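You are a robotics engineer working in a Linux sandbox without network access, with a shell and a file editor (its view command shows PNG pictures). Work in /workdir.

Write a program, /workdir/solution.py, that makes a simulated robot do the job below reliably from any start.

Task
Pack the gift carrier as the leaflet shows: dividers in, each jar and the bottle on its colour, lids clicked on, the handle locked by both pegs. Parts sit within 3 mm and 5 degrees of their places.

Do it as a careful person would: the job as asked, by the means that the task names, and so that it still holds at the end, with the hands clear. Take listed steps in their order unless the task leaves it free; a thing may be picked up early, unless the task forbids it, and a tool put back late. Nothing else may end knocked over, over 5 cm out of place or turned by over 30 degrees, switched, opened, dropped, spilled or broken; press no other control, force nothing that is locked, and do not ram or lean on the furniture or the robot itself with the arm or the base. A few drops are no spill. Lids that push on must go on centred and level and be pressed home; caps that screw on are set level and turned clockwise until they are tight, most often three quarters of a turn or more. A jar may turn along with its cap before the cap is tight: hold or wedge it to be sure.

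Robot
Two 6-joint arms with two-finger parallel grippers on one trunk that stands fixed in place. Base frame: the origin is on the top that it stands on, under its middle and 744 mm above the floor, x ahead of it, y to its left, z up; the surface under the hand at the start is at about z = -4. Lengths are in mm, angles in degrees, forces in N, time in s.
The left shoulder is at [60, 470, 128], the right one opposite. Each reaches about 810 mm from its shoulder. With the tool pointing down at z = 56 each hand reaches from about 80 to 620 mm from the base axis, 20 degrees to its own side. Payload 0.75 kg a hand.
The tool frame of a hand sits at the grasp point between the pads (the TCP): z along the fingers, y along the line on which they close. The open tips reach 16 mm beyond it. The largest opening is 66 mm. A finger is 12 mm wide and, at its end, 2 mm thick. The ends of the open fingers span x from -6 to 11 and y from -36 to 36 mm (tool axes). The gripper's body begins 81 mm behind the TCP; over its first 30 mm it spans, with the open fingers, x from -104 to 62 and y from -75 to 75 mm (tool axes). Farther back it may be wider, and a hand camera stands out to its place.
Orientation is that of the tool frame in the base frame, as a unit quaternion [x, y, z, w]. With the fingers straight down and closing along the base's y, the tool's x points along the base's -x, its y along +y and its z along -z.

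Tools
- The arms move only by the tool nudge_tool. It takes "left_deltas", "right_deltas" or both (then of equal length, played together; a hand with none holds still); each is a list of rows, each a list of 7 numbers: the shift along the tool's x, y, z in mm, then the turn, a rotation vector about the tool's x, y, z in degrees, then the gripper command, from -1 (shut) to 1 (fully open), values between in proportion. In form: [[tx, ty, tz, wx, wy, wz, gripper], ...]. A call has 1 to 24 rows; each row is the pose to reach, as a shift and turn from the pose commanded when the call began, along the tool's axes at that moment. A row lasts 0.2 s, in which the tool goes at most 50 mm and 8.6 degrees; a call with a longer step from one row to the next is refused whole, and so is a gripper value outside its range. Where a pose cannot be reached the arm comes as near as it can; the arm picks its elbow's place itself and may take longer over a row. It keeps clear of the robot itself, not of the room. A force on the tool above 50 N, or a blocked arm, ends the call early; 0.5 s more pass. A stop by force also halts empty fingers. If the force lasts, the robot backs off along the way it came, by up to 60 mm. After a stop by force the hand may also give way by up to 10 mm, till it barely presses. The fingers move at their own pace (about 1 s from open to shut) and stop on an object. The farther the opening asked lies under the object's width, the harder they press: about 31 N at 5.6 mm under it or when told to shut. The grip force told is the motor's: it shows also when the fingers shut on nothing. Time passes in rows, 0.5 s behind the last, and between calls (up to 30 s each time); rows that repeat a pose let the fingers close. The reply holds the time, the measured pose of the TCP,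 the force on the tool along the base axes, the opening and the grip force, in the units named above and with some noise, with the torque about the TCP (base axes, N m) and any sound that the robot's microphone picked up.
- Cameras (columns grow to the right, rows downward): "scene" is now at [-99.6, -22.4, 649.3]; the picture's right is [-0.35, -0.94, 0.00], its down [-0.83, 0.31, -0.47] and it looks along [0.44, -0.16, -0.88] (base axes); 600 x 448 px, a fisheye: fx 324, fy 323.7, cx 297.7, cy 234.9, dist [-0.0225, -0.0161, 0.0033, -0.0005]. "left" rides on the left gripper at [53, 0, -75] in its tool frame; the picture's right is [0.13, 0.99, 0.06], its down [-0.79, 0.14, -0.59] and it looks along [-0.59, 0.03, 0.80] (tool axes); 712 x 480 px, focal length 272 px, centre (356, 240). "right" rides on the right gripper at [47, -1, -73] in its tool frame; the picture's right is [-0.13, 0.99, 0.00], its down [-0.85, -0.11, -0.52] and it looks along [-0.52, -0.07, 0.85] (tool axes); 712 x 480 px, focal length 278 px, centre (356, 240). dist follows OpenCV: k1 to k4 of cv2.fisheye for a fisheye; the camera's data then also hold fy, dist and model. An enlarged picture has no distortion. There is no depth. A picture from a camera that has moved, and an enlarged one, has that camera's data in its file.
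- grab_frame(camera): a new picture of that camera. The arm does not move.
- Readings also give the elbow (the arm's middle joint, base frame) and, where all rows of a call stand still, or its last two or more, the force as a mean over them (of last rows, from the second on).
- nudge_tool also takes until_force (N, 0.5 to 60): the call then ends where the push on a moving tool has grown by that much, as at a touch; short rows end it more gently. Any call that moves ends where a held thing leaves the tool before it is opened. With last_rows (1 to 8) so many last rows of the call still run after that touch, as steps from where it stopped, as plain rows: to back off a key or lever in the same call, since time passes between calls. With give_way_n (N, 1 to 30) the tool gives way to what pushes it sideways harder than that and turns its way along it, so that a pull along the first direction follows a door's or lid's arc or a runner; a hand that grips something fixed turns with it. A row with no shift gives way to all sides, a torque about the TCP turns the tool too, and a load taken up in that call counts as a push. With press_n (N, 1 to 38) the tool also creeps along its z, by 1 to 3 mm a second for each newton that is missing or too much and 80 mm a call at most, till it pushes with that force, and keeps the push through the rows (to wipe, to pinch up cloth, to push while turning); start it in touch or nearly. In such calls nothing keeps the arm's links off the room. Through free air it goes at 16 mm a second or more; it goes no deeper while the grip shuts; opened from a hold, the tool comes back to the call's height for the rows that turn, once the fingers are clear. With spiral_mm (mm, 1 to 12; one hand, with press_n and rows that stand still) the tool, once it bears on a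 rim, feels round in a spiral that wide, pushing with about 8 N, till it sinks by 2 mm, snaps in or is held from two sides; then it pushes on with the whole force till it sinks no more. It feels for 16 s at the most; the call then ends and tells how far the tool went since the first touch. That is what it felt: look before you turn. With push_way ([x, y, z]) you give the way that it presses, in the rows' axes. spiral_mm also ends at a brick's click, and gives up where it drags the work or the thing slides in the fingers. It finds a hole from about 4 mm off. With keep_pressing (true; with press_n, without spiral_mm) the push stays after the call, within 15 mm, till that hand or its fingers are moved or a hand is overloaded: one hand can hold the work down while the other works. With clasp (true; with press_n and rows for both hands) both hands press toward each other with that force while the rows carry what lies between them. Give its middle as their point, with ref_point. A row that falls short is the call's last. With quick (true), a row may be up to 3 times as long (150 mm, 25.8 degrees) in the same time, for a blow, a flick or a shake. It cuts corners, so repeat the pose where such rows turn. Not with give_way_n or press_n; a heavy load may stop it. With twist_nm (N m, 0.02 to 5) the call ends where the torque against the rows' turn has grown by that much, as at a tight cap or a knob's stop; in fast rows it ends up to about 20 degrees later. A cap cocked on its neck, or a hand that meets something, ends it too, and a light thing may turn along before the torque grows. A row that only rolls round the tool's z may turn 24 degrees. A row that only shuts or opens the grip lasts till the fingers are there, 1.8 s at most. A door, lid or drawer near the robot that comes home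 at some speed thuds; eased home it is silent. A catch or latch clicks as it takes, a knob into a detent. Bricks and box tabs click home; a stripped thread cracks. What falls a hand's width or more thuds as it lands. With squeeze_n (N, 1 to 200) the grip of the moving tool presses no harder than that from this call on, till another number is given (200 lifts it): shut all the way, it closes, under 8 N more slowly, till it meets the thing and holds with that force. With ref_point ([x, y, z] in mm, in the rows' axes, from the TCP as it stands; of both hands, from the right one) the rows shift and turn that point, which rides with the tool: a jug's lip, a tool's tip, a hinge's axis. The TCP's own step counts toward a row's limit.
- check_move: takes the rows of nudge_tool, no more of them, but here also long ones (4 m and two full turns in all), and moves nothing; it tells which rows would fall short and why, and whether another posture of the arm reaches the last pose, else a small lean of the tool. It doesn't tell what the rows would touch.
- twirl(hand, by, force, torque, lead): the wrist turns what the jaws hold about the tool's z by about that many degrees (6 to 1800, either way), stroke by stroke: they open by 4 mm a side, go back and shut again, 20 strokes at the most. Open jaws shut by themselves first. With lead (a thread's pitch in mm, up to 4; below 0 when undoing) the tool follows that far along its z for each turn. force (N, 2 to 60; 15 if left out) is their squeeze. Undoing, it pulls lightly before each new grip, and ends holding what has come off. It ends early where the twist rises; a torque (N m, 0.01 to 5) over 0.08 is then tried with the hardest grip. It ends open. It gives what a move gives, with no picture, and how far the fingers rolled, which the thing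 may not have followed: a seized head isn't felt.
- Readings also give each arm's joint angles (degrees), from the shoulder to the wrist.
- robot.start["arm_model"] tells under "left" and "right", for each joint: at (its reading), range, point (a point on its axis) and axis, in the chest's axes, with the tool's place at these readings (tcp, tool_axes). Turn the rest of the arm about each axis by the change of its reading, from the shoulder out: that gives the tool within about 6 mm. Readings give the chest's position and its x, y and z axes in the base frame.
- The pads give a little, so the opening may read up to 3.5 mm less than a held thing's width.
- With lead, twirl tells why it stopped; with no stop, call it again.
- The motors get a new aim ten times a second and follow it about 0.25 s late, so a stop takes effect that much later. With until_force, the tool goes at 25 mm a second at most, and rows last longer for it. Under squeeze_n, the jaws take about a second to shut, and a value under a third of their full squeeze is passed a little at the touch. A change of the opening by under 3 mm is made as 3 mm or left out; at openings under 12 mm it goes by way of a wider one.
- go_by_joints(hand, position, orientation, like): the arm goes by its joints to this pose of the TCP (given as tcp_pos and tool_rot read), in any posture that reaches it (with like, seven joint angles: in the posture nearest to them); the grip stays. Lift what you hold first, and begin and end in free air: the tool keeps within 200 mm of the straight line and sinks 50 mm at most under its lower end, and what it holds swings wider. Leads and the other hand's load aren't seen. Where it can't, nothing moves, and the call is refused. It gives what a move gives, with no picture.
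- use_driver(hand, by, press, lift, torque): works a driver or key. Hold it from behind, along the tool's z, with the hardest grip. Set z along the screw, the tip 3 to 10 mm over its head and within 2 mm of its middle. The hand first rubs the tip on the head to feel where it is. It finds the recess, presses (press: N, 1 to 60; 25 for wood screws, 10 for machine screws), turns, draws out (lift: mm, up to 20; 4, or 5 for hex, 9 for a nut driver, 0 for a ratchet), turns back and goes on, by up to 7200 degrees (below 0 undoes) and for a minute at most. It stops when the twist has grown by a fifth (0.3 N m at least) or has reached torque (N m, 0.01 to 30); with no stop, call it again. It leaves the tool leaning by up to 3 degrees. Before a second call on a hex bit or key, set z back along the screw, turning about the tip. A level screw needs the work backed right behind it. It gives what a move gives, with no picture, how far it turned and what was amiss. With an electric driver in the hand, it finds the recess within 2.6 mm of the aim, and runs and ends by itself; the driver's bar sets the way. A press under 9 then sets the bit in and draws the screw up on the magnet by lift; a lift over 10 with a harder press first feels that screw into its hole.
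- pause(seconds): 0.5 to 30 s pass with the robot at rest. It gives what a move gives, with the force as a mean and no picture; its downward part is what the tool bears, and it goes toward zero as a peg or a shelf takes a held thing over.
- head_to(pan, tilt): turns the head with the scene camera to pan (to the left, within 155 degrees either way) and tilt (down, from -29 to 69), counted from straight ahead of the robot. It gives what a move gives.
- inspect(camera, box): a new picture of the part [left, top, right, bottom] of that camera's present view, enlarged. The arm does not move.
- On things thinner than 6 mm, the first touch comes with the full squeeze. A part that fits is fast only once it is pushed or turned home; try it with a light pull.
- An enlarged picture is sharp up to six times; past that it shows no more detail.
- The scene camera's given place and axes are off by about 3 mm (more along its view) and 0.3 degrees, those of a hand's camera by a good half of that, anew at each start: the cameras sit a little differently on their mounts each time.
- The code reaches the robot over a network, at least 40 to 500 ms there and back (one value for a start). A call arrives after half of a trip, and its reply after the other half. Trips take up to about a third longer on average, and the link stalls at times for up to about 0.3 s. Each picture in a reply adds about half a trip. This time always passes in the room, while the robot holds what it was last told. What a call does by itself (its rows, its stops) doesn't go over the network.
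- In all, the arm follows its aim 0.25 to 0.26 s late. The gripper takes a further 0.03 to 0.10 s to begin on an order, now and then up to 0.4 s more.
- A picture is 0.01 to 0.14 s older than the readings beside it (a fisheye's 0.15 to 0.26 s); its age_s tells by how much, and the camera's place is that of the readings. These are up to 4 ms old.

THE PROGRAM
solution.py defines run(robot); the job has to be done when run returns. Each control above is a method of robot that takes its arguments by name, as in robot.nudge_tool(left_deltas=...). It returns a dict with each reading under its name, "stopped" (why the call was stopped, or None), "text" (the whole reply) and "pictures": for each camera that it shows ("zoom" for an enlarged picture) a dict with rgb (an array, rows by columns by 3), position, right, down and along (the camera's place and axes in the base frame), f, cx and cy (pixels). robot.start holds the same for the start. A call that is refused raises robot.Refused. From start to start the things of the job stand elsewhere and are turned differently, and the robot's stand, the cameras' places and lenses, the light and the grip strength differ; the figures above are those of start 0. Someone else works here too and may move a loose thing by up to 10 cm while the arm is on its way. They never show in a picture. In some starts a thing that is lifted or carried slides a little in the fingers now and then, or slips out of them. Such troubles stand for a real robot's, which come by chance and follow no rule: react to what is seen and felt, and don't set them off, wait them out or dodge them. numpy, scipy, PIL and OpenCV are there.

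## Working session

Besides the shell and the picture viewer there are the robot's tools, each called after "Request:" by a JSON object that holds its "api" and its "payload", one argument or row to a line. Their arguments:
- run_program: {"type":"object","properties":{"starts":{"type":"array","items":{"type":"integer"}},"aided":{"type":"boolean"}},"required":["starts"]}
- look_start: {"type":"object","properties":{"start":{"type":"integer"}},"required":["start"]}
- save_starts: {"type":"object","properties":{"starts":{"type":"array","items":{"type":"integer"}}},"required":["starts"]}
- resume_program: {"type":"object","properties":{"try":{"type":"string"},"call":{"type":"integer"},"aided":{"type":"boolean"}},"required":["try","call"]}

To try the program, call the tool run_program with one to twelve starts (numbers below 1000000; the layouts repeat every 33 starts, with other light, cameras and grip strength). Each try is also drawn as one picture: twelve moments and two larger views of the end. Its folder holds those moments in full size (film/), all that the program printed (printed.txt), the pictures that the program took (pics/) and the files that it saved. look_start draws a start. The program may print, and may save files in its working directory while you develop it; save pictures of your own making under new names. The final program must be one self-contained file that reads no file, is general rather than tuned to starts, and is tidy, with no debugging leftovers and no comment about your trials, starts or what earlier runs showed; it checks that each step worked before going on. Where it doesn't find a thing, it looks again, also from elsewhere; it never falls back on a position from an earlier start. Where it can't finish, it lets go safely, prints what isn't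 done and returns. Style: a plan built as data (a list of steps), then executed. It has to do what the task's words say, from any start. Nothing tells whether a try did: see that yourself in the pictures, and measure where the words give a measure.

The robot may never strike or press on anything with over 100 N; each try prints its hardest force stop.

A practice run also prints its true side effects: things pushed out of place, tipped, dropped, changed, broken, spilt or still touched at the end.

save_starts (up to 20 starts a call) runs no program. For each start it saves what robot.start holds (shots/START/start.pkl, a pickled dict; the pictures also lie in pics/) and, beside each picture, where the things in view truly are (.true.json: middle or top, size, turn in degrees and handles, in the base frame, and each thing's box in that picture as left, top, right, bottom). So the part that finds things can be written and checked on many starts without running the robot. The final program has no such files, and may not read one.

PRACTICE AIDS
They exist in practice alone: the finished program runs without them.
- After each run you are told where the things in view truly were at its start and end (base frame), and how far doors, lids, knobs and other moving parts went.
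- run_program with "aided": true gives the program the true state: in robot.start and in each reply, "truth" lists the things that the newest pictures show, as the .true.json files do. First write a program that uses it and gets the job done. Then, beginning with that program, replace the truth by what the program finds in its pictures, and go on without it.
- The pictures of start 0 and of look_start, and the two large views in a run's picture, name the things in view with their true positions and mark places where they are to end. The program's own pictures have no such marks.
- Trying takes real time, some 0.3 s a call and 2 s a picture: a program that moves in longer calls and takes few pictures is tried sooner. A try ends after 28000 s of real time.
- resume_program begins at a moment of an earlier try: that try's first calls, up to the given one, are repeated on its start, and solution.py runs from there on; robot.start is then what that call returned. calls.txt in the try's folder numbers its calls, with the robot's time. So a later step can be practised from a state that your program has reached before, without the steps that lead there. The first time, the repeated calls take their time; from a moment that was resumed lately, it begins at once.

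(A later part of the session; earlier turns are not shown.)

```bash
cd /workdir && cat src/c_fit.py src/c_sweep.py
```

```text
# ---------------------------------------------------------------- fitting shapes to pictures

class Frame:
    """A pose relative to a parent frame, or to the world."""

    def __init__(self, T, parent=None):
        self.T, self.parent = T, parent

    @property
    def W(self):
        return self.T if self.parent is None else self.parent.W @ self.T

    def chain(self):
        return [self] + (self.parent.chain() if self.parent else [])

    def attach(self, parent):
        W = self.W
        self.T, self.parent = (inv(parent.W) @ W if parent else W), parent


class Thing(Frame):
    def __init__(self, kind, shape, T):
        super().__init__(T)
        self.kind, self.shape, self.hue = kind, shape, 0.0


def camera_pose(picture):
    return rigid(pose(np.transpose([picture["right"], picture["down"], picture["along"]]), picture["position"]))


class View:
    """A picture without distortion, the frame of its camera, and a mask of what the robot hides."""

    def __init__(self, picture, frame):
        self.rgb = np.ascontiguousarray(picture["rgb"])
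        self.soft = cv2.GaussianBlur(self.rgb.astype(np.float32), (0, 0), 0.7)
        self.f, self.centre = picture["f"], np.array([picture["cx"], picture["cy"]]) - 0.5
        self.size = np.array(self.rgb.shape[1::-1])
        self.frame = frame
        self.mask = np.zeros(self.rgb.shape[:2], np.uint8)

    def project(self, points):
        c = apply(inv(self.frame.W), points)
        return self.centre + self.f * c[..., :2] / np.maximum(c[..., 2:], 1e-3)

    def cover(self, blocks, margin):
        """Mask what these convex blocks hide, and a margin of pixels round it."""
        for block in blocks:
            ahead = block[apply(inv(self.frame.W), block)[:, 2] > 3]
            if len(ahead) > 2:
                hull = cv2.convexHull(np.clip(self.project(ahead), -2e4, 2e4).astype(np.int32))
                cv2.fillConvexPoly(self.mask, hull, 1)
        self.mask = cv2.dilate(self.mask, cv2.getStructuringElement(cv2.MORPH_ELLIPSE, (2 * margin + 1,) * 2))

    def shows(self, uv, border=3):
        inside = ((uv > border) & (uv < self.size - 1 - border)).all(-1)
        u, v = np.moveaxis(np.clip(uv + 0.5, 0, self.size - 1).astype(int), -1, 0)
        return inside & (self.mask[v, u] == 0)

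    def sample(self, uv):
        uv = np.asarray(uv, np.float32)
        grid = uv.reshape(len(uv), -1, 2)
        values = cv2.remap(self.soft, grid, None, cv2.INTER_LINEAR, borderMode=cv2.BORDER_REPLICATE)
        return values.reshape(*uv.shape[:-1], 3)


def visible_edges(view, thing, others):
    """World points, tangents and polarities of the edges of a thing that a view shows."""
    eye, W = view.frame.W[:3, 3], thing.W
    local_eye = apply(inv(W), eye)
    points, tangents, polarity = thing.shape.edges(local_eye)
    world, tangents = apply(W, points), tangents @ W[:3, :3].T
    across = norm(np.cross(tangents, unit(world - eye)), axis=1) > 0.25
    keep = np.flatnonzero(view.shows(view.project(world)) & across)
    keep = keep[~thing.shape.hides(local_eye, points[keep], -0.25)]
    for other in others:
        if other is not thing and len(keep):
            back = inv(other.W)
            grow = -0.25 if thing.chain()[-1] is other.chain()[-1] else 1.0
            keep = keep[~other.shape.hides(apply(back, eye), apply(back, world[keep]), grow)]
    return world[keep], tangents[keep], polarity[keep]


def colour_at(views, thing, points, others=()):
    """The usual colour, as logarithms, at those points of a thing that are in sight."""
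    world, colours = apply(thing.W, points), []
    for view in views:
        uv = view.project(world)
        seen = view.shows(uv)
        for other in {thing, *others}:
            back = inv(other.W)
            seen &= ~other.shape.hides(apply(back, view.frame.W[:3, 3]), apply(back, world), -0.25)
        colours.extend(view.sample(uv)[seen])
    return np.log(np.median(colours, axis=0) + 12) if len(colours) > 2 else None


class Probes:
    """Short search lines across the edges that things should have in a view."""

    def __init__(self, view, things, others, frames):
        found = [visible_edges(view, thing, others) for thing in things]
        self.view = view
        self.owner = np.concatenate([np.full(len(f[0]), i) for i, f in enumerate(found)])
        points, tangents, self.polarity = (np.concatenate(part) for part in zip(*found))
        self.uv = view.project(points)
        self.along = unit(view.project(points + 0.1 * tangents) - self.uv)
        self.normal = np.stack([self.along[:, 1], -self.along[:, 0]], 1)
        camera = view.frame.W
        c = apply(inv(camera), points)
        slope = np.column_stack([self.normal, -(self.normal * c[:, :2]).sum(1) / c[:, 2]])
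        slope = (slope * (view.f / c[:, 2:])) @ camera[:3, :3].T
        self.per_mm = norm(slope, axis=1)
        self.J = np.zeros((len(points), 6 * len(frames)))
        for k, frame in enumerate(frames):
            sign = np.array([frame in thing.chain() for thing in things], float) - (frame in view.frame.chain())
            W = frame.W
            turn = np.cross(points - W[:3, 3], slope) * RAD
            self.J[:, 6 * k:6 * k + 6] = sign[self.owner, None] * np.hstack([slope @ W[:3, :3], turn @ W[:3, :3]])

    def scan(self, reach):
        """Strength (0 to 1) and exact offset of the edges on each line, within reach pixels."""
        steps = np.arange(-reach - 2, reach + 3)
        if not len(self.uv):
            return np.zeros((2, 0, 2 * reach + 1))
        line = self.uv[:, None] + steps[:, None] * self.normal[:, None]
        colour = sum(self.view.sample(line + t * self.along[:, None]) for t in (-1.5, 0, 1.5)) / 3
        change = colour[:, 2:] - colour[:, :-2]
        level = (colour[:, 2:] + colour[:, :-2]) / 2 + 20
        size = norm(change, axis=2)
        relative = change / level
        light = relative.mean(2)
        contrast = np.sqrt(light ** 2 + 4 * relative.var(2))[:, 1:-1]
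        before, here, after = size[:, :-2], size[:, 1:-1], size[:, 2:]
        peak = (here > before) & (here >= after) & self.view.shows(line[:, 2:-2], 2)
        offset = steps[2:-2] + np.clip(0.5 * (after - before) / (2 * here - before - after + 1e-6), -0.5, 0.5)
        strength = peak * contrast ** 2 / (contrast ** 2 + 0.12 ** 2)
        strength *= np.where(light[:, 1:-1] * self.polarity[:, None] < 0, 0.3, 1.0)
        return strength, offset


def search(J, strength, prior, rng):
    """The change of pose, out of the prior's range, that brings most probes onto edges."""
    reach = strength.shape[1] // 2
    rows = np.arange(len(J))[:, None]
    root = np.linalg.cholesky(prior)
    A = J @ root
    gain, axes = np.linalg.eigh(A.T @ A / len(A))
    gain = np.sqrt(np.maximum(gain, 1e-9))
    blur = max(1.0, gain.max() / 3)
    pool, width = np.zeros((len(prior), 1)), 1.3 * np.ones_like(gain)
    while True:
        kernel = -0.5 * (np.arange(-int(3 * blur), int(3 * blur) + 1) / blur) ** 2
        soft = np.exp(ndimage.grey_dilation(np.log(strength + 1e-4), structure=kernel[None]))
        soft[:, [0, -1]] = 0
        parents = pool[:, rng.integers(pool.shape[1], size=700)]
        pool = np.hstack([pool, parents + axes @ (width[:, None] * rng.normal(size=parents.shape))])
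        at = np.clip(A @ pool + reach + 0.5, 0, 2 * reach).astype(int)
        score = soft[rows, at].mean(0) - 0.003 * (pool ** 2).sum(0)
        pool = pool[:, np.argsort(-score)[:20]]
        if blur <= 0.9:
            return root @ pool[:, 0]
        width = np.minimum(0.9 * blur / gain, 0.8)
        blur = max(0.9, 0.6 * blur)


def fit(views, things, priors, others=(), coarse=True):
    """Move the frames in priors (frame: covariance along its own axes) till the things' edges
    lie on the edges in the views. Gives the new covariances, and for each thing the share of
    its probes that found an edge and their number."""
    frames, rng = list(priors), np.random.default_rng(0)
    start = [frame.T.copy() for frame in frames]
    prior = block_diag(*priors.values())
    pull = inv(prior)
    others = list(dict.fromkeys([*things, *others]))

    def move(x):
        for k, frame in enumerate(frames):
            frame.T = frame.T @ twist(x[6 * k:6 * k + 6])

    for stage in ["search"] * coarse + [(2.0, 1.4, 1.0), (1.0, 0.8, 0.7, 0.7)]:
        probes = [Probes(view, things, others, frames) for view in views]
        J = np.vstack([p.J for p in probes])
        if len(J) < 6:
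            return dict(priors), {thing: (0.0, 0) for thing in things}
        if stage == "search":
            reach = int(np.clip(3 * np.sqrt(np.percentile(((J @ prior) * J).sum(1), 90)) + 3, 6, 70))
            strength = np.vstack([p.scan(reach)[0] for p in probes])
            some = rng.permutation(len(J))[:400]
            move(search(J[some], strength[some], prior, rng))
            continue
        strength, offset = (np.vstack(part) for part in zip(*(p.scan(7) for p in probes)))
        slack = np.hypot(1.0, 0.2 * np.concatenate([p.per_mm for p in probes]))
        gone = np.concatenate([between(T, frame.T) for T, frame in zip(start, frames)])
        x = np.zeros(len(prior))
        for sigma in stage:
            for _ in range(2):
                miss = (offset - (J @ x)[:, None]) / (sigma * slack[:, None])
                like = strength * np.exp(-0.5 * miss ** 2)
                total = like.sum(1) + 1e-9
                trust = total / (total + 0.12)
                weight = trust / slack ** 2
                H = J.T @ (J * weight[:, None]) + pull
                x = np.linalg.solve(H, J.T @ (weight * (like * offset).sum(1) / total) - pull @ gone)
        move(x)
    owner = np.concatenate([p.owner for p in probes])
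    counts = np.bincount(owner, minlength=len(things))
    telling = np.sqrt(((J @ inv(J.T @ J + pull)) * J).sum(1)) + 1e-6
    shares = np.bincount(owner, telling * trust, len(things)) / (np.bincount(owner, telling, len(things)) + 1e-12)
    after = inv(H)
    return ({frame: after[6 * k:6 * k + 6, 6 * k:6 * k + 6] for k, frame in enumerate(frames)},
            {thing: (shares[i], counts[i]) for i, thing in enumerate(things)})


# ---------------------------------------------------------------- sweeping the table for a shape

TABLE = np.array([[-140.0, -620.0], [720.0, 620.0]])
WAYS = 12


class Chart:
    """The edges in pictures taken from one place, by their direction, as they fall on the table."""

    def __init__(self, views, level):
        self.views, self.level, self.eye = views, level, views[0].frame.W[:3, 3]
        x, y = np.meshgrid(*(np.arange(*span) for span in TABLE.T), indexing="ij")
        ground = np.stack([x, y, np.full(x.shape, level)], -1)
        strength, angle = np.zeros((2, *x.shape), np.float32)
        for view in views:
            uv = view.project(ground)
            seen = cv2.erode(view.shows(uv).astype(np.uint8), np.ones((5, 5))) > 0
            colour = cv2.GaussianBlur(np.log(view.sample(uv) + 20), (0, 0), 0.7)
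            colour = 2 * colour - colour.mean(2, keepdims=True)
            gx, gy = (cv2.Sobel(colour, -1, *order) / 4 for order in ((0, 1), (1, 0)))
            power = (gx ** 2 + gy ** 2).mean(2)
            strength[seen] = (power / (power + 0.13 ** 2))[seen]
            angle[seen] = np.arctan2(2 * (gx * gy).sum(2), (gx ** 2 - gy ** 2).sum(2))[seen]
        near = cv2.getStructuringElement(cv2.MORPH_ELLIPSE, (5, 5))
        maps = np.array([cv2.dilate(strength * np.maximum(-np.cos(angle - 2 * np.pi * k / WAYS), 0) ** 3, near)
                         for k in range(WAYS)])
        self.maps = maps - 0.6 * np.roll(maps, WAYS // 2, axis=0)
        self.maps[:, [0, -1]] = self.maps[:, :, [0, -1]] = 0

    def cast(self, points):
        """Where points appear on the chart, and how much they are enlarged there."""
        larger = (self.eye[2] - self.level) / np.maximum(self.eye[2] - points[:, 2:], 20)
        return self.eye[:2] + (points[:, :2] - self.eye[:2]) * larger - TABLE[0], larger

    def erase(self, thing):
        """Take the edges of a known thing off the chart."""
        mask = np.zeros(self.maps.shape[1:], np.uint8)
        for block in thing.shape.blocks():
            at = self.cast(apply(thing.W, block))[0][:, ::-1].round().astype(np.int32)
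            cv2.fillConvexPoly(mask, cv2.convexHull(at), 1)
        self.maps[:, cv2.dilate(mask, np.ones((7, 7))) > 0] = 0.25

    def sweep(self, shape, rests, count, cell=160, step=3):
        """The likeliest poses of a shape that lies on the table in one of the given ways."""
        found, moves = [], np.arange(-cell / 2, cell / 2, step)
        _, rows, columns = self.maps.shape
        busy = self.maps.max(0) > 0.5
        middles = [TABLE[0] + (i, j) + cell / 2 for i in range(0, rows - cell, cell) for j in range(60, columns - cell, cell)
                   if busy[i:i + cell + 30, j - 20:j + cell + 20].sum() > 300]
        for middle, rest in itertools.product(middles, rests):
            T = shift(*middle, self.level) @ rest
            eye = apply(inv(T), self.eye)
            points, tangents, _ = shape.edges(eye)
            some = np.linspace(0, len(points) - 1, 110).astype(int)
            some = some[~shape.hides(eye, points[some], -0.25)]
            at, larger = self.cast(apply(T, points[some]))
            way = self.cast(apply(T, points[some] + tangents[some]))[0] - at
            way = np.round(np.arctan2(way[:, 1], way[:, 0]) * WAYS / np.pi).astype(int) % WAYS
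            i = np.clip(at[:, :1] + larger * moves + 0.5, 0, rows - 1).astype(int) + rows * way[:, None]
            j = np.clip(at[:, 1:] + larger * moves + 0.5, 0, columns - 1).astype(int)
            score = self.maps.take(columns * i[:, :, None] + j[:, None]).mean(0)
            for a, b in np.argwhere((score >= cv2.dilate(score, np.ones((7, 7)))) & (score > 0.38)):
                found.append((score[a, b], moves[[a, b]], T))
        best = []
        for score, move, T in sorted(found, key=lambda entry: -entry[0]):
            T = shift(*move) @ T
            if all(norm(T[:3, 3] - B[:3, 3]) > 8 or norm(T[:3, :3] - B[:3, :3]) > 0.5 for _, B in best):
                best.append((score, T))
                if len(best) == count:
                    break
        return best


def turned(period, step, rest=np.eye(4)):
    return [pose(rz(a)) @ rest for a in np.arange(0, period, step)]
```

```bash
cd /workdir && cat src/d_kin.py src/e_arm.py
```

```text
# ---------------------------------------------------------------- the arms' kinematics

SIDES = {"left": 1, "right": -1}
UPPER, CRANK, FORE, HAND = 300.0, 60.0, 300.0, 199.7


def shoulder(side):
    return np.array([60.0, 470.0 * SIDES[side], 128.0])


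def linkage(side, q):
    """Tool pose, and a point on each joint's axis and its direction."""
    waist = rz(q[0])
    upper = waist @ ry(q[1])
    fore = upper @ ry(q[2]) @ rz(q[3])
    hand = fore @ ry(q[4]) @ rz(q[5])
    base = shoulder(side)
    elbow = base + upper @ [CRANK, 0, UPPER]
    wrist = elbow + FORE * fore[:, 2]
    return (pose(hand, wrist + HAND * hand[:, 2]), np.array([base, base, elbow, wrist, wrist, wrist]),
            np.array([EZ, waist[:, 1], waist[:, 1], fore[:, 2], fore[:, 1], hand[:, 2]]))


def forward(side, q):
    return linkage(side, q)[0]


def inverse(side, T):
    """Joint angles, elbow up, for one tool pose or many."""
    w = T[..., :3, 3] - HAND * T[..., :3, 2] - shoulder(side)
    a, d, bend = np.hypot(CRANK, UPPER), norm(w, axis=-1), np.arctan2(CRANK, UPPER)
    q0 = np.arctan2(w[..., 1], w[..., 0])
    q1 = (np.arctan2(np.hypot(w[..., 0], w[..., 1]), w[..., 2]) - bend
          - np.arccos(np.clip((a * a + d * d - FORE ** 2) / (2 * a * d), -1, 1)))
    q2 = np.pi + bend - np.arccos(np.clip((a * a + FORE ** 2 - d * d) / (2 * a * FORE), -1, 1))
    y = np.stack([-np.sin(q0), np.cos(q0), 0 * q0], -1)
    z = np.stack([np.cos(q0) * np.sin(q1 + q2), np.sin(q0) * np.sin(q1 + q2), np.cos(q1 + q2)], -1)
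    M = np.stack([np.cross(y, z), y, z], -2) @ T[..., :3, :3]
    return np.stack([q0, q1, q2, np.arctan2(M[..., 1, 2], M[..., 0, 2]),
                     np.arccos(np.clip(M[..., 2, 2], -1, 1)), np.arctan2(M[..., 2, 1], -M[..., 2, 0])], -1) / RAD


def jacobian(side, q):
    """Shift and turn of the tool, along the base's axes, for one degree of each joint."""
    T, points, axes = linkage(side, q)
    return np.vstack([np.cross(axes, T[:3, 3] - points).T * RAD, axes.T])


def gravity(side, q):
    """Rough torque of the arm's own weight on each joint (N m)."""
    _, points, axes = linkage(side, q)
    torque = np.zeros(6)
    for weight, centre, joints in ((8, (points[1] + points[2]) / 2, 2), (7, (points[2] + points[3]) / 2, 3),
                                   (9, points[3] + 80 * axes[5], 6)):
        torque[:joints] += 1e-3 * weight * (np.cross(EZ, centre - points) * axes).sum(1)[:joints]
    return torque


def strain(side, q):
    """A cost of postures: small where they are easy, infinite where they are out of reach."""
    waist, upper, elbow, roll, pitch, last = np.moveaxis(q, -1, 0)
    beyond_foot = SIDES[side] * np.sin(waist * RAD) * np.sin(upper * RAD) * UPPER
    possible = ((elbow > 27) & (elbow < 168) & (abs(upper) < 66) & (abs(roll) < 75) & (pitch > 18) & (pitch < 120)
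                & (abs(last) < 162) & (abs(waist) < 160) & (beyond_foot < 65))
    cost = ((np.maximum(60 - elbow, 0) / 22) ** 2 + (np.maximum(35 - pitch, 0) / 15) ** 2
            + (roll / 60) ** 2 + (last / 150) ** 2)
    return np.where(possible, cost, np.inf)


def down(yaw=0.0, tilt=0.0):
    """The tool pointing down and, by tilt, toward the direction yaw."""
    return rz(yaw) @ ry(180 - tilt)


# The gripper along the tool's axes. A finger is given by sections: z, then its span in x and in y.
PAD = np.array([3.0, 0.0, 12.0])
FINGER = np.array([(16, -2.5, 8.5, 0, 2.5), (0, -8, 13, 0, 9), (-20, -15, 19, 1, 17.5),
                   (-40, -22, 30, 4, 30), (-52, -25, 32, 4, 35), (-66, -25, 32, 4, 35)])
BODY = np.array([((-22, -75, -101), (33, 75, -72)), ((20, -14, -98), (66, 14, -66)),
                 ((-116, -24, -140), (-38, 24, -92)), ((-40, -26, -225), (26, 26, -84))])


def finger_sections(gap, levels):
    x0, x1, y0, y1 = (np.interp(-np.array(levels), -FINGER[:, 0], column) for column in FINGER.T[1:])
    ring = [(x, y + gap / 2, levels) for x in (x0, (x0 + x1) / 2, x1) for y in (y0, y1)]
    points = np.transpose(ring, (0, 2, 1)).reshape(-1, 3)
    return [points, points * (1, -1, 1)]


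def hand_blocks(gap):
    """The corners of convex blocks that make up the gripper."""
    return finger_sections(gap, FINGER[:, 0]) + [patch(*box.T) for box in BODY]


def hand_points(gap):
    """Points on the gripper; those on its body lie a little outside it."""
    points = finger_sections(gap, np.array([16, 10, 3, -5, -14, -25, -38, -52, -66.0]))
    for low, high in BODY[:3] + [[-3], [3]]:
        xs, ys = (np.linspace(a, b, int((b - a) / 18) + 2) for a, b in zip(low[:2], high[:2]))
        points += [patch(xs, ys, [high[2]]), patch(xs[[0, -1]], ys[::2], [low[2]])]
    return np.vstack(points + [patch((-45, 0, 45), (-35, 0, 35), (-135, -170, -205, -240))])


# ---------------------------------------------------------------- moving a soft arm

OPEN = 66.0
STIFFNESS = np.array([43, 265, 227, 10, 37, 10]) * RAD


class Setback(Exception):
    """Something did not go as planned; the step may be tried again."""


class Arm:
    """One arm. Its motors rest off their aims by a sag and a friction play, which are learnt as it
    moves; its readings are off by errors that are found from the hand camera's pictures."""

    def __init__(self, robot, side):
        self.robot, self.side = robot, side
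        self.home = pose(down(), (330, 440 if side == "left" else -500, 280))
        self.offsets, self.footing, self.fix = np.zeros(6), np.eye(4), np.eye(4)
        self.tool = Frame(np.eye(4))
        self.pads = Frame(shift(*PAD), self.tool)
        self.held, self.opening = None, OPEN
        self.play, self.doubt = np.zeros(12), spread(*[0.15] * 6, *[0.06] * 6)
        self.read(robot.start)
        self.aim = self.tool.T.copy()
        self.told_mount = inv(self.aim) @ camera_pose(robot.start["pictures"][side])
        self.camera = Frame(self.told_mount.copy(), self.tool)

    def read(self, reply):
        self.gap, self.heard = reply[self.side + "_finger_gap"], reply["text"].lower()
        turn = Rotation.from_quat(reply[self.side + "_tool_rot"]).as_matrix()
        self.stand_at(pose(turn, reply[self.side + "_tcp_pos"]))

    def stand_at(self, reading):
        self.q = inverse(self.side, reading)
        self.tool.T = self.fix @ self.model()

    def model(self):
        return self.footing @ forward(self.side, self.q + self.offsets)

    def keep_fix(self):
        """Take the tool's frame, as pictures have just placed it, as right for this neighbourhood."""
        self.fix = rigid(self.tool.T @ inv(self.model()))

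    def drop_fix(self):
        self.fix, self.tool.T = np.eye(4), self.model()

    def joints(self, T):
        return inverse(self.side, inv(self.fix @ self.footing) @ T) - self.offsets

    def lag(self, q, ways):
        """How far the aims lie from the joints when these last moved in the given ways."""
        load = gravity(self.side, q)
        sag = -load * (0, 0.17, 0.1, 0.8, 0.6, 0)
        friction = np.array([0.15, 0.15 + 0.1 * abs(load[1]), 0.1 + 0.08 * abs(load[2]), 0.1, 0.14, 0.15])
        return sag + self.play[:6] + ways * (friction + self.play[6:])

    def learn(self, ways):
        moved = np.eye(6)[abs(ways) == 1]
        H = np.hstack([moved, moved * ways])
        back = moved @ inv(jacobian(self.side, self.q))
        noise = back @ spread(0.3, 0.3, 0.3, 0.15, 0.15, 0.15) @ back.T + 0.04 ** 2 * np.eye(len(H))
        gain = self.doubt @ H.T @ inv(H @ self.doubt @ H.T + noise)
        surprise = inverse(self.side, self.aim) - self.q - self.lag(self.q, ways)
        self.play += gain @ moved @ np.clip(surprise, -0.6, 0.6)
        self.doubt -= gain @ H @ self.doubt

    def send(self, aims):
        """Command these poses, one a row."""
        rows = [T for A, B in zip([self.aim, *aims], aims) for T in straight(A, B, 48, 8.3)]
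        for first in range(0, len(rows), 24):
            part = rows[first:first + 24]
            deltas = [[*between(self.aim, T).tolist(), 2 * self.opening / OPEN - 1] for T in part]
            self.aim = rigid(part[-1])
            self.take(self.robot.nudge_tool(**{self.side + "_deltas": deltas}))

    def take(self, reply):
        self.read(reply)
        if reply["stopped"]:
            self.aim = forward(self.side, self.q)
            raise Setback(f"the {self.side} arm was stopped: {reply['stopped']}")

    def move(self, poses, push=(0, 0, 0), free=True):
        """Lead the tool through these poses, and end with a push (N) on what it touches."""
        path = self.joints(np.array(poses))
        ways = np.clip(np.diff([self.q, *path], axis=0) * len(path) / 0.06, -1, 1)
        extra = 1e-3 * jacobian(self.side, path[-1])[:3].T @ push / RAD / STIFFNESS
        far = min(norm(poses[-1][:3, 3] - self.tool.T[:3, 3]) + 3 * abs(path[-1] - self.q).max(), 250)
        self.doubt += spread(*[0.02 + 0.0005 * far] * 6, *[0.008] * 6)
        self.send([forward(self.side, q + self.lag(q, way) + extra * (i + 1) / len(path))
                   for i, (q, way) in enumerate(zip(path, ways))])
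        if free:
            self.learn(ways[-1])

    def glide(self, T, step=6.0, free=True):
        self.move(straight(self.tool.T, T, step, 2.5), free=free)

    def settle(self, T, within, step=6.0, tries=4):
        """Glide to a pose and correct till the tool is that near it, sideways."""
        for _ in range(tries):
            self.glide(T, step)
            miss, turn = self.tool.T[:3, 3] - T[:3, 3], rotvec(self.tool.T @ inv(T))
            if norm([*miss * (1, 1, 0.5), *turn * (0.5, 0.5, 1)]) < within:
                break

    def relax(self):
        """Stay, and push on nothing."""
        self.move([self.tool.T] * 2, free=False)

    def fingers(self, opening):
        self.opening = float(np.clip(opening, 0, OPEN))
        self.send([self.aim] * 2)
        self.doubt += spread(0, 0.08, 0.06, 0.05, 0.08, 0, *[0] * 6)

    def go_home_by_joints(self):
        """A move to a pose given outright, after which the commanded pose is known exactly."""
        self.aim = self.home.copy()
        self.take(self.robot.go_by_joints(hand=self.side, position=self.home[:3, 3].tolist(),
                                          orientation=Rotation.from_matrix(self.home[:3, :3]).as_quat().tolist()))

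    def blocks(self):
        """Convex blocks, in the world, that cover the arm."""
        _, points, _ = linkage(self.side, self.q + self.offsets)
        cube = patch(*[(-34, 34)] * 3)
        limbs = [np.vstack([cube + points[i], cube + points[i + 1]]) for i in (1, 2)]
        return [apply(self.tool.T, block) for block in hand_blocks(self.gap)] + limbs

    def view(self):
        picture = self.robot.grab_frame(camera=self.side)["pictures"][self.side]
        self.stand_at(camera_pose(picture) @ inv(self.told_mount))
        view = View(picture, self.camera)
        view.cover(self.blocks()[:2], 5)
        return view
```

```bash
cd /workdir && cat src/f_scene.py src/g_ways.py
```

```text
# ---------------------------------------------------------------- what is on the table

# For each kind: how many there are, the ways it stands, and its hue, leeway in hue and least chroma.
Kind = namedtuple("Kind", "number rests hue leeway chroma")
KINDS = {
    "handle": Kind(1, turned(180, 2.5), 32, 25, 0.4),
    "long divider": Kind(1, turned(180, 3, shift(z=3)), 43, 25, 0.25),
    "short divider": Kind(2, turned(180, 4, shift(z=3)), 43, 25, 0.25),
    "bottle": Kind(1, [np.eye(4)], -143, 35, 0.3),
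    "jar": Kind(5, [np.eye(4)], 0, 180, 0.2),
    "lid": Kind(5, [np.eye(4)], 58, 30, 0.0),
    "peg": Kind(2, turned(360, 15), -2, 24, 0.2),
}
SURE = 0.55


class Scene:
    """The things on the table, and the cameras that tell where they are."""

    def __init__(self, robot, arms):
        self.robot, self.arms = robot, arms
        self.level, self.scale, self.white = 0.0, 1.0, np.zeros(3)
        self.things = [Thing("stand", SHAPES["stand"], np.eye(4))]
        self.carrier = None
        robot.head_to(pan=0, tilt=64)
        self.fisheye = robot.grab_frame(camera="scene")["pictures"]["scene"]
        self.head = Frame(shift(*self.fisheye["position"]))

    def new(self, kind, T):
        return Thing(kind, SHAPES[kind].scaled(self.scale), T)

    def all(self, *kinds):
        return [thing for thing in self.things if thing.kind in kinds]

    def loose(self, *kinds):
        return [thing for thing in self.all(*(kinds or KINDS)) if thing.parent is None]

    def packed(self):
        return [thing for thing in self.things if self.carrier in thing.chain()]

    def zoom(self, points):
        """An enlarged picture of these points from the scene camera."""
        lens = self.fisheye
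        c = apply(inv(camera_pose(lens)), points)
        across = np.hypot(c[:, :1], c[:, 1:2]) + 1e-9
        angle = np.arctan2(across, c[:, 2:])
        angle *= np.polyval([*lens["dist"][::-1], 1], angle ** 2)
        uv = (lens["cx"], lens["cy"]) + angle * c[:, :2] / across * (lens["f"], lens["fy"])
        box = np.clip([uv.min(0) - 3, uv.max(0) + 3], 0, lens["rgb"].shape[1::-1]).astype(int)
        picture = self.robot.inspect(camera="scene", box=box.ravel().tolist())["pictures"]["zoom"]
        view = View(picture, Frame(inv(shift(*lens["position"])) @ camera_pose(picture), self.head))
        view.cover([block for arm in self.arms for block in arm.blocks()], 4)
        return view

    def overview(self):
        return [self.zoom(patch(xs, ys, [0])) for xs in ((-130, 200), (180, 640))
                for ys in ((-560, -170), (-190, 190), (170, 560))]

    def tint(self, views, thing, points):
        """Hue and chroma at some points of a thing."""
        colour = colour_at(views, thing, points, self.things)
        if colour is None:
            return 0.0, -1.0
        r, g, b = colour - self.white
        warm, green = r - (g + b) / 2, 0.866 * (g - b)
        return np.arctan2(green, warm) / RAD, np.hypot(green, warm)

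    def refit(self, views, thing, reach=2.0, height=0.3):
        """Fit a thing that rests on something. Gives how well it fits and how much of it is seen."""
        half = norm(np.ptp(thing.shape.bounds(), axis=0)) / 2
        axes = block_diag(*[thing.W[:3, :3]] * 2)
        prior = axes.T @ spread(reach, reach, height, 0.1, 0.1, 75 * reach / half) @ axes
        views = [view for view in views if view.shows(view.project(apply(thing.W, thing.shape.points))).any()]
        if not views:
            return 0.0, 0.0
        share = fit(views, [thing], {thing: prior}, self.things)[1][thing][0]
        eye = apply(inv(thing.W), views[0].frame.W[:3, 3])
        facing = (~thing.shape.hides(eye, thing.shape.edges(eye)[0], -0.25)).sum()
        seen = np.vstack([visible_edges(view, thing, self.things)[0] for view in views])
        return share, len(np.unique(seen.round(1), axis=0)) / facing

    def clashes(self, thing):
        """Whether a thing would stand inside a known one."""
        middle = thing.shape.bounds().mean(0)
        points = apply(thing.W, np.vstack([thing.shape.points, middle]))
        return any(other.shape.distance(apply(inv(other.W), points)).min() < -2.2
                   for other in self.things if other.kind != "rack")

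    def find(self, chart, kind, rests=None):
        """Add the things of a kind that are not yet known and that the chart shows."""
        spec, found = KINDS[kind], []
        for score, T in chart.sweep(SHAPES[kind].scaled(self.scale), rests or spec.rests, 8 + 5 * spec.number):
            thing = self.new(kind, T)
            share, seen = self.refit(chart.views, thing, height=2.0 if "divider" in kind else 0.5)
            thing.hue, chroma = self.tint(chart.views, thing, thing.shape.paint)
            gleams = kind == "lid" and 0 <= chroma < 0.35 and score > 0.6
            coloured = gleams or abs(wrap(thing.hue - spec.hue)) <= spec.leeway and chroma > max(spec.chroma, 0.15)
            if share > SURE and seen > 0.3 and coloured:
                found.append((share * min(seen + 0.2, 1) ** 0.3 + 0.5 * score, thing))
        for merit, thing in sorted(found, key=lambda entry: -entry[0]):
            if merit > 0.85 and len(self.all(kind)) < spec.number and not self.clashes(thing):
                self.things.append(thing)
                chart.erase(thing)

    def update(self, views):
        """Forget the loose things that are no longer in their places, and look for all that are missing."""
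        for thing in self.loose():
            before = thing.T
            share, seen = self.refit(views, thing)
            if seen < 0.3:
                thing.T = before
            elif share < SURE:
                self.things.remove(thing)
        chart = Chart(views, self.level)
        for thing in self.things:
            chart.erase(thing)
        for kind, spec in KINDS.items():
            if len(self.all(kind)) < spec.number:
                self.find(chart, kind)
        return chart

    def add_best(self, views, things):
        shares = [self.refit(views, thing)[0] for thing in things]
        if max(shares, default=0) < 0.5:
            return None
        self.things.append(things[int(np.argmax(shares))])
        return self.things[-1]

    def find_carrier(self, views):
        """Find the carrier and a first measure of the kit's size."""
        chart = Chart(views, self.level)
        hits = [(*hit, k) for k in (0.92, 0.96, 1.0, 1.04, 1.08)
                for hit in chart.sweep(SHAPES["carrier"].scaled(k), turned(180, 3), 1, step=4)]
        _, T, self.scale = max(hits, key=lambda hit: hit[0], default=(0, np.eye(4), 1))
        carrier = self.new("carrier", T)
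        for reach in (12, 3):
            share = fit(views, [carrier], {carrier: spread(reach, reach, reach, 0, 0, 1)})[1][carrier][0]
        if share < SURE:
            raise Setback("the carrier is not to be seen")
        larger = (chart.eye[2] - self.level) / (chart.eye[2] - carrier.T[2, 3])
        self.scale *= larger
        self.carrier = self.new("carrier", pose(rz(heading(carrier.T)),
                                                chart.eye + larger * (carrier.T[:3, 3] - chart.eye)))
        self.things.append(self.carrier)
        self.find_leaflet(chart)

    def find_leaflet(self, chart):
        """The leaflet is to be kept clear of, and its paper tells what white looks like."""
        card, found = SHAPES["leaflet"].scaled(self.scale ** 0.36), []
        for score, T in chart.sweep(card, turned(70, 1.5, pose(rz(-35))), 150):
            leaflet = Thing("leaflet", card, T)
            fifths = [colour_at(chart.views, leaflet, points) for points in np.array_split(card.paint, 5)]
            if T[0, 3] > self.carrier.T[0, 3] + 60 and all(colour is not None for colour in fifths):
                found.append((score + np.min(fifths, axis=1).mean(), leaflet))
        found.sort(key=lambda entry: -entry[0])
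        leaflet = self.add_best(chart.views, [leaflet for _, leaflet in found[:10]])
        if leaflet:
            self.white = colour_at(chart.views, leaflet, card.paint)

    def find_rack(self, views):
        self.add_best(views, [self.new("rack", shift(z=self.level - divider.T[2, 3]) @ divider.T @ shift(y=y))
                              for divider in self.all("long divider", "short divider")
                              for y in np.array([-40, 0, 40]) * self.scale])

    def calibrate(self, looks, views):
        """From looks at the carrier (arm, joints, camera as seen, its covariance): the errors of
        the arms' readings and camera mounts, the table's height and the kit's size."""
        sigma = np.array([5, 5, 8, 1, 0.02] + [0.7, 0.7, 0.7, 2, 2, 2, 2, 2, 2, 0.25, 0.25, 0.25, 1, 1, 1] * 2)

        def parts(u):
            x = u * sigma
            return self.carrier.T @ pose(rz(x[3]), x[:3]), 1 + x[4], dict(zip(self.arms, x[5:].reshape(2, -1)))

        def misses(u):
            carrier, larger, errors = parts(u)
            rows = [u]
            for arm, q, camera, covariance in looks:
                e = errors[arm]
                model = shift(*e[12:]) @ forward(arm.side, q + e[:6]) @ arm.told_mount @ twist(e[6:12])
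                miss = between(carrier @ pose(camera[:3, :3], larger * camera[:3, 3]), model)
                root = np.linalg.cholesky(covariance + spread(0.2, 0.2, 0.2, 0.06, 0.06, 0.06))
                rows.append(np.linalg.solve(root, miss))
            return np.concatenate(rows)

        rough = least_squares(misses, 0 * sigma, method="lm").x
        self.carrier.T, larger, errors = parts(least_squares(misses, rough, loss="soft_l1", f_scale=2.0).x)
        self.scale, self.level = self.scale * larger, self.carrier.T[2, 3]
        self.carrier.shape = SHAPES["carrier"].scaled(self.scale)
        for arm, e in errors.items():
            arm.offsets, arm.camera.T, arm.footing = e[:6], arm.told_mount @ twist(e[6:12]), shift(*e[12:])
            arm.drop_fix()
        fit(views, [self.carrier], {self.head: spread(4, 4, 5, 0.35, 0.35, 0.35)})
        for leaflet in self.all("leaflet"):
            leaflet.T[2, 3] = self.level
            self.refit(views, leaflet, 5)

    def clearance(self, poses, points, ignore=(), enough=25.0, table=True):
        """For each pose: how near the points that ride with it come to the table or to a thing."""
        poses = np.asarray(poses)
        world = points @ poses[:, :3, :3].transpose(0, 2, 1) + poses[:, None, :3, 3]
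        gap = np.minimum(world[..., 2] - (self.level if table else -np.inf), enough)
        for thing in self.things:
            if not any(frame in ignore for frame in thing.chain()):
                corners = apply(thing.W, thing.shape.corners())
                low, high = corners.min(0) - enough, corners.max(0) + enough
                near = (world[..., 0] > low[0]) & (world[..., 1] > low[1]) & (world < high).all(-1)
                gap[near] = np.minimum(gap[near], thing.shape.distance(apply(inv(thing.W), world[near])))
        return gap.min(1)


# ---------------------------------------------------------------- choosing holds and ways

# For each kind: the turn after which it looks the same, its width between the pads, where the finger
# tips may hold it (x, z), how far it goes into its seat, and the way out of the seat along its own axes.
Part = namedtuple("Part", "period width holds depth out")
PARTS = {
    "long divider": Part(180, 8, [(0, 18), (-12, 18), (12, 18)], 34, EZ),
    "short divider": Part(180, 8, [(-20, 18), (20, 18), (-32, 18), (32, 18)], 34, EZ),
    "jar": Part(15, 44, [(0, 37.5)], 34, EZ),
    "bottle": Part(15, 44, [(0, 44)], 34, EZ),
    "lid": Part(15, 45, [(0, 4)], 12, EZ),
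    "handle": Part(180, 24, [(0, 113), (-30, 113), (30, 113)], 36, EZ),
    "peg": Part(360, 16, [(-11, 3)], 22, -EX),
}
TILTS = (0, 12, -12, 24, -24, 36, -36, 48, -48)
ROOM_TO_TAKE, ROOM_TO_LEAVE = 12.0, 7.0

# A carry: the arm, the tool's pose on the part where it is taken and where it is left, and the cost.
Carry = namedtuple("Carry", "cost arm taken left")


def holds(scene, thing):
    """Poses of the tool in the part's frame, each with a cost."""
    part, found = PARTS[thing.kind], []
    for (x, z), tilt, yaw in itertools.product(part.holds, TILTS, (0, 180) if part.period == 360 else (0,)):
        height = z * scene.scale + 4 * np.cos(tilt * RAD) + 5.5 * abs(np.sin(tilt * RAD))
        found.append(((tilt / 30) ** 2 + abs(x) / 25, pose(down(yaw, tilt), (x * scene.scale, 0, height)) @ shift(*-PAD)))
    return found


def reach_costs(scene, arm, thing, T, room, out=EZ, stroke=45.0):
    """For each hold of a part at T: the cost of the best of its like poses, and that pose on the part.
    The hand comes down from above, and goes the last stroke against the direction out."""
    part = PARTS[thing.kind]
    points = hand_points(min(part.width * scene.scale + room, OPEN))
    back = T[:3, :3] @ out * stroke
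    way = np.array([shift(*back * s) for s in (0, 0.3, 1)] + [shift(*back + z * EZ) for z in (30, 70, 110)])
    best = []
    for _, hold in holds(scene, thing):
        grips = np.array(turned(360, part.period, hold))
        poses = way @ (T @ grips)[:, None]
        cost = strain(arm.side, arm.joints(poses[:, [0, 3]])).mean(1)
        able = np.flatnonzero(np.isfinite(cost))
        if len(able):
            gaps = scene.clearance(poses[able].reshape(-1, 4, 4), points, [thing]).reshape(len(able), -1)
            cost[able] += np.where(gaps.min(1) > 0.6, (10 / np.maximum(gaps, 0.6)) @ (0.5, 0.5, 0.5, 1, 1, 1), np.inf)
        best.append((cost.min(), grips[cost.argmin()]))
    return best


def best_carry(scene, thing, starts, ends):
    """The cheapest carry, given each arm's reach costs at both ends."""
    carries = [Carry(own + take + leave, arm, taken, left) for arm in scene.arms
               for (own, _), (take, taken), (leave, left) in zip(holds(scene, thing), starts[arm], ends[arm])]
    return min(carries, key=lambda carry: carry.cost)


def free_places(scene, thing, number):
    """Poses on the table, between the arms, where the part would have most room."""
    period = PARTS[thing.kind].period
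    rests = turned(period, 45)
    points = thing.shape.points[::4]
    places = []
    for x, y in itertools.product(range(60, 400, 30), range(-240, 250, 30)):
        poses = shift(x, y, scene.level) @ np.array(rests)
        room = scene.clearance(poses, points, [thing], 45.0, table=False)
        if room.max() > 15:
            places.append((room.mean() - 0.06 * np.hypot(x - 140, y), poses[room > 15]))
    chosen = []
    for _, poses in sorted(places, key=lambda place: -place[0]):
        if len(chosen) < number and all(norm(poses[0, :2, 3] - other[0, :2, 3]) > 70 for other in chosen):
            chosen.append(poses)
    return [T for poses in chosen for T in poses]


def plan_carry(scene, thing, seat):
    """How to bring a part to its seat: a carry, and None or a place on the table to take it anew from."""
    part = PARTS[thing.kind]

    def costs(T, *how):
        return {arm: reach_costs(scene, arm, thing, T, *how) for arm in scene.arms}

    starts, ends = costs(thing.W, ROOM_TO_TAKE), costs(seat, ROOM_TO_LEAVE, part.out, part.depth + 12)
    direct = best_carry(scene, thing, starts, ends)
    options = [(direct.cost, direct, None)]
    if direct.cost > 22:
        for place in free_places(scene, thing, 3):
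            stop = costs(place, ROOM_TO_TAKE)
            first = best_carry(scene, thing, starts, stop)
            options.append((max(first.cost, best_carry(scene, thing, stop, ends).cost) + 8, first, place))
    cost, carry, place = min(options, key=lambda option: option[0])
    if not np.isfinite(cost):
        raise Setback(f"no hand can take the {thing.kind} to its place")
    return carry, place


def within_reach(arm, T):
    """The pose, drawn toward the shoulder as far as is needed to reach it."""
    wrist = T[:3, 3] - HAND * T[:3, 2] - shoulder(arm.side)
    excess = norm(wrist[:2]) - np.sqrt(max(594 ** 2 - wrist[2] ** 2, 0))
    return shift(*-max(excess, 0) * unit(wrist[:2])) @ T


def swing(arm, A, B, inward):
    """Poses from A to B round the shoulder, drawn inward halfway, turning the way the wrist can."""
    a, b, centre = arm.joints(A), arm.joints(B), shoulder(arm.side)
    turn = (b[0] - b[5]) - (a[0] - a[5])
    turn += rotvec(B[:3, :3] @ (rz(turn) @ A[:3, :3]).T)[2]
    rest = rotvec((rz(turn) @ A[:3, :3]).T @ B[:3, :3])
    ends = [complex(*(T[:2, 3] - centre[:2])) for T in (A, B)]
    bearings, radii = np.angle(ends), np.abs(ends)
    length = norm([np.ptp(bearings) * radii.max(), np.ptp(radii) + 3 * abs(inward), A[2, 3] - B[2, 3]])
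    poses = []
    for s in np.linspace(0, 1, int(max(length / 26, abs(turn) / 7, norm(rest) / 5)) + 2):
        radius = radii @ (1 - s, s) - inward * np.sin(np.pi * s)
        at = radius * np.exp(1j * bearings @ (1 - s, s)) + complex(*centre[:2])
        poses.append(pose(rz(s * turn) @ A[:3, :3] @ rot(s * rest), (at.real, at.imag, (1 - s) * A[2, 3] + s * B[2, 3])))
    return poses


def route(scene, arm, B):
    """The lowest clear way from where the tool is to B: up, across and down."""
    A, points, ignore = arm.tool.T, hand_points(max(arm.gap, arm.opening)), [arm.tool]
    if arm.held:
        points = np.vstack([points, apply(inv(A) @ arm.held.W, arm.held.shape.points[::2])])
    hang = -min((points @ T[2, :3]).min() for T in (A, B))
    lowest = scene.level + hang + (35 if arm.held else 115)
    for room, height, inward in itertools.product((16, 8), np.arange(lowest, 340, 15), (0, 70, -70, 150)):
        C, D = (within_reach(arm, shift(z=height - T[2, 3]) @ T) if T[2, 3] < height else T for T in (A, B))
        up, across, drop = straight(A, C, 14), swing(arm, C, D, inward), straight(D, B, 14)
        across[1:-1] = [within_reach(arm, T) for T in across[1:-1]]
        if (np.isfinite(strain(arm.side, arm.joints(np.array(across[1:])))).all()
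                and scene.clearance(across, points, ignore, room).min() >= room
                and scene.clearance(up + drop, points, ignore, 2).min() > 0):
            return up + across[1:] + drop[:-1] + straight(([D] + drop)[-2], B, 7)
    raise Setback(f"the {arm.side} hand finds no clear way")


def viewpoints(scene, arm, number):
    """Postures, as unlike as can be, from which the hand's camera sees the whole carrier."""
    centre = scene.carrier.W[:3, 3]
    ahead = unit((centre - shoulder(arm.side)) * (1, 1, 0))
    corners = apply(scene.carrier.W, scene.carrier.shape.corners())
    poses = []
    for yaw, tilt, back, aside, height in itertools.product(range(0, 360, 20), (-25, 0, 25, 40), (0, 50, 100, 160, 230),
                                                            (-130, -60, 0, 60, 130), (165, 215)):
        T = pose(down(yaw, tilt), centre - back * ahead + aside * np.cross(EZ, ahead) + height * EZ)
        c = apply(inv(T @ arm.camera.T), corners)
        across, downward = (c[:, :2] / np.maximum(c[:, 2:], 1)).T
        if abs(across).max() < 1.0 and -0.8 < downward.min() and downward.mean() < -0.2:
            poses.append(T)
    poses = np.array(poses)
    poses = poses[(strain(arm.side, arm.joints(poses)) < 2.5) & (scene.clearance(poses, hand_points(OPEN)) > 24)]
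    joints = arm.joints(poses) * (2, 1.5, 1, 1.5, 1, 1)
    chosen = [int(joints[:, 5].argmin())]
    while len(chosen) < number:
        chosen.append(int(norm(joints[:, None] - joints[chosen], axis=2).min(1).argmax()))
    return poses[sorted(chosen, key=lambda i: joints[i, 5])]
```

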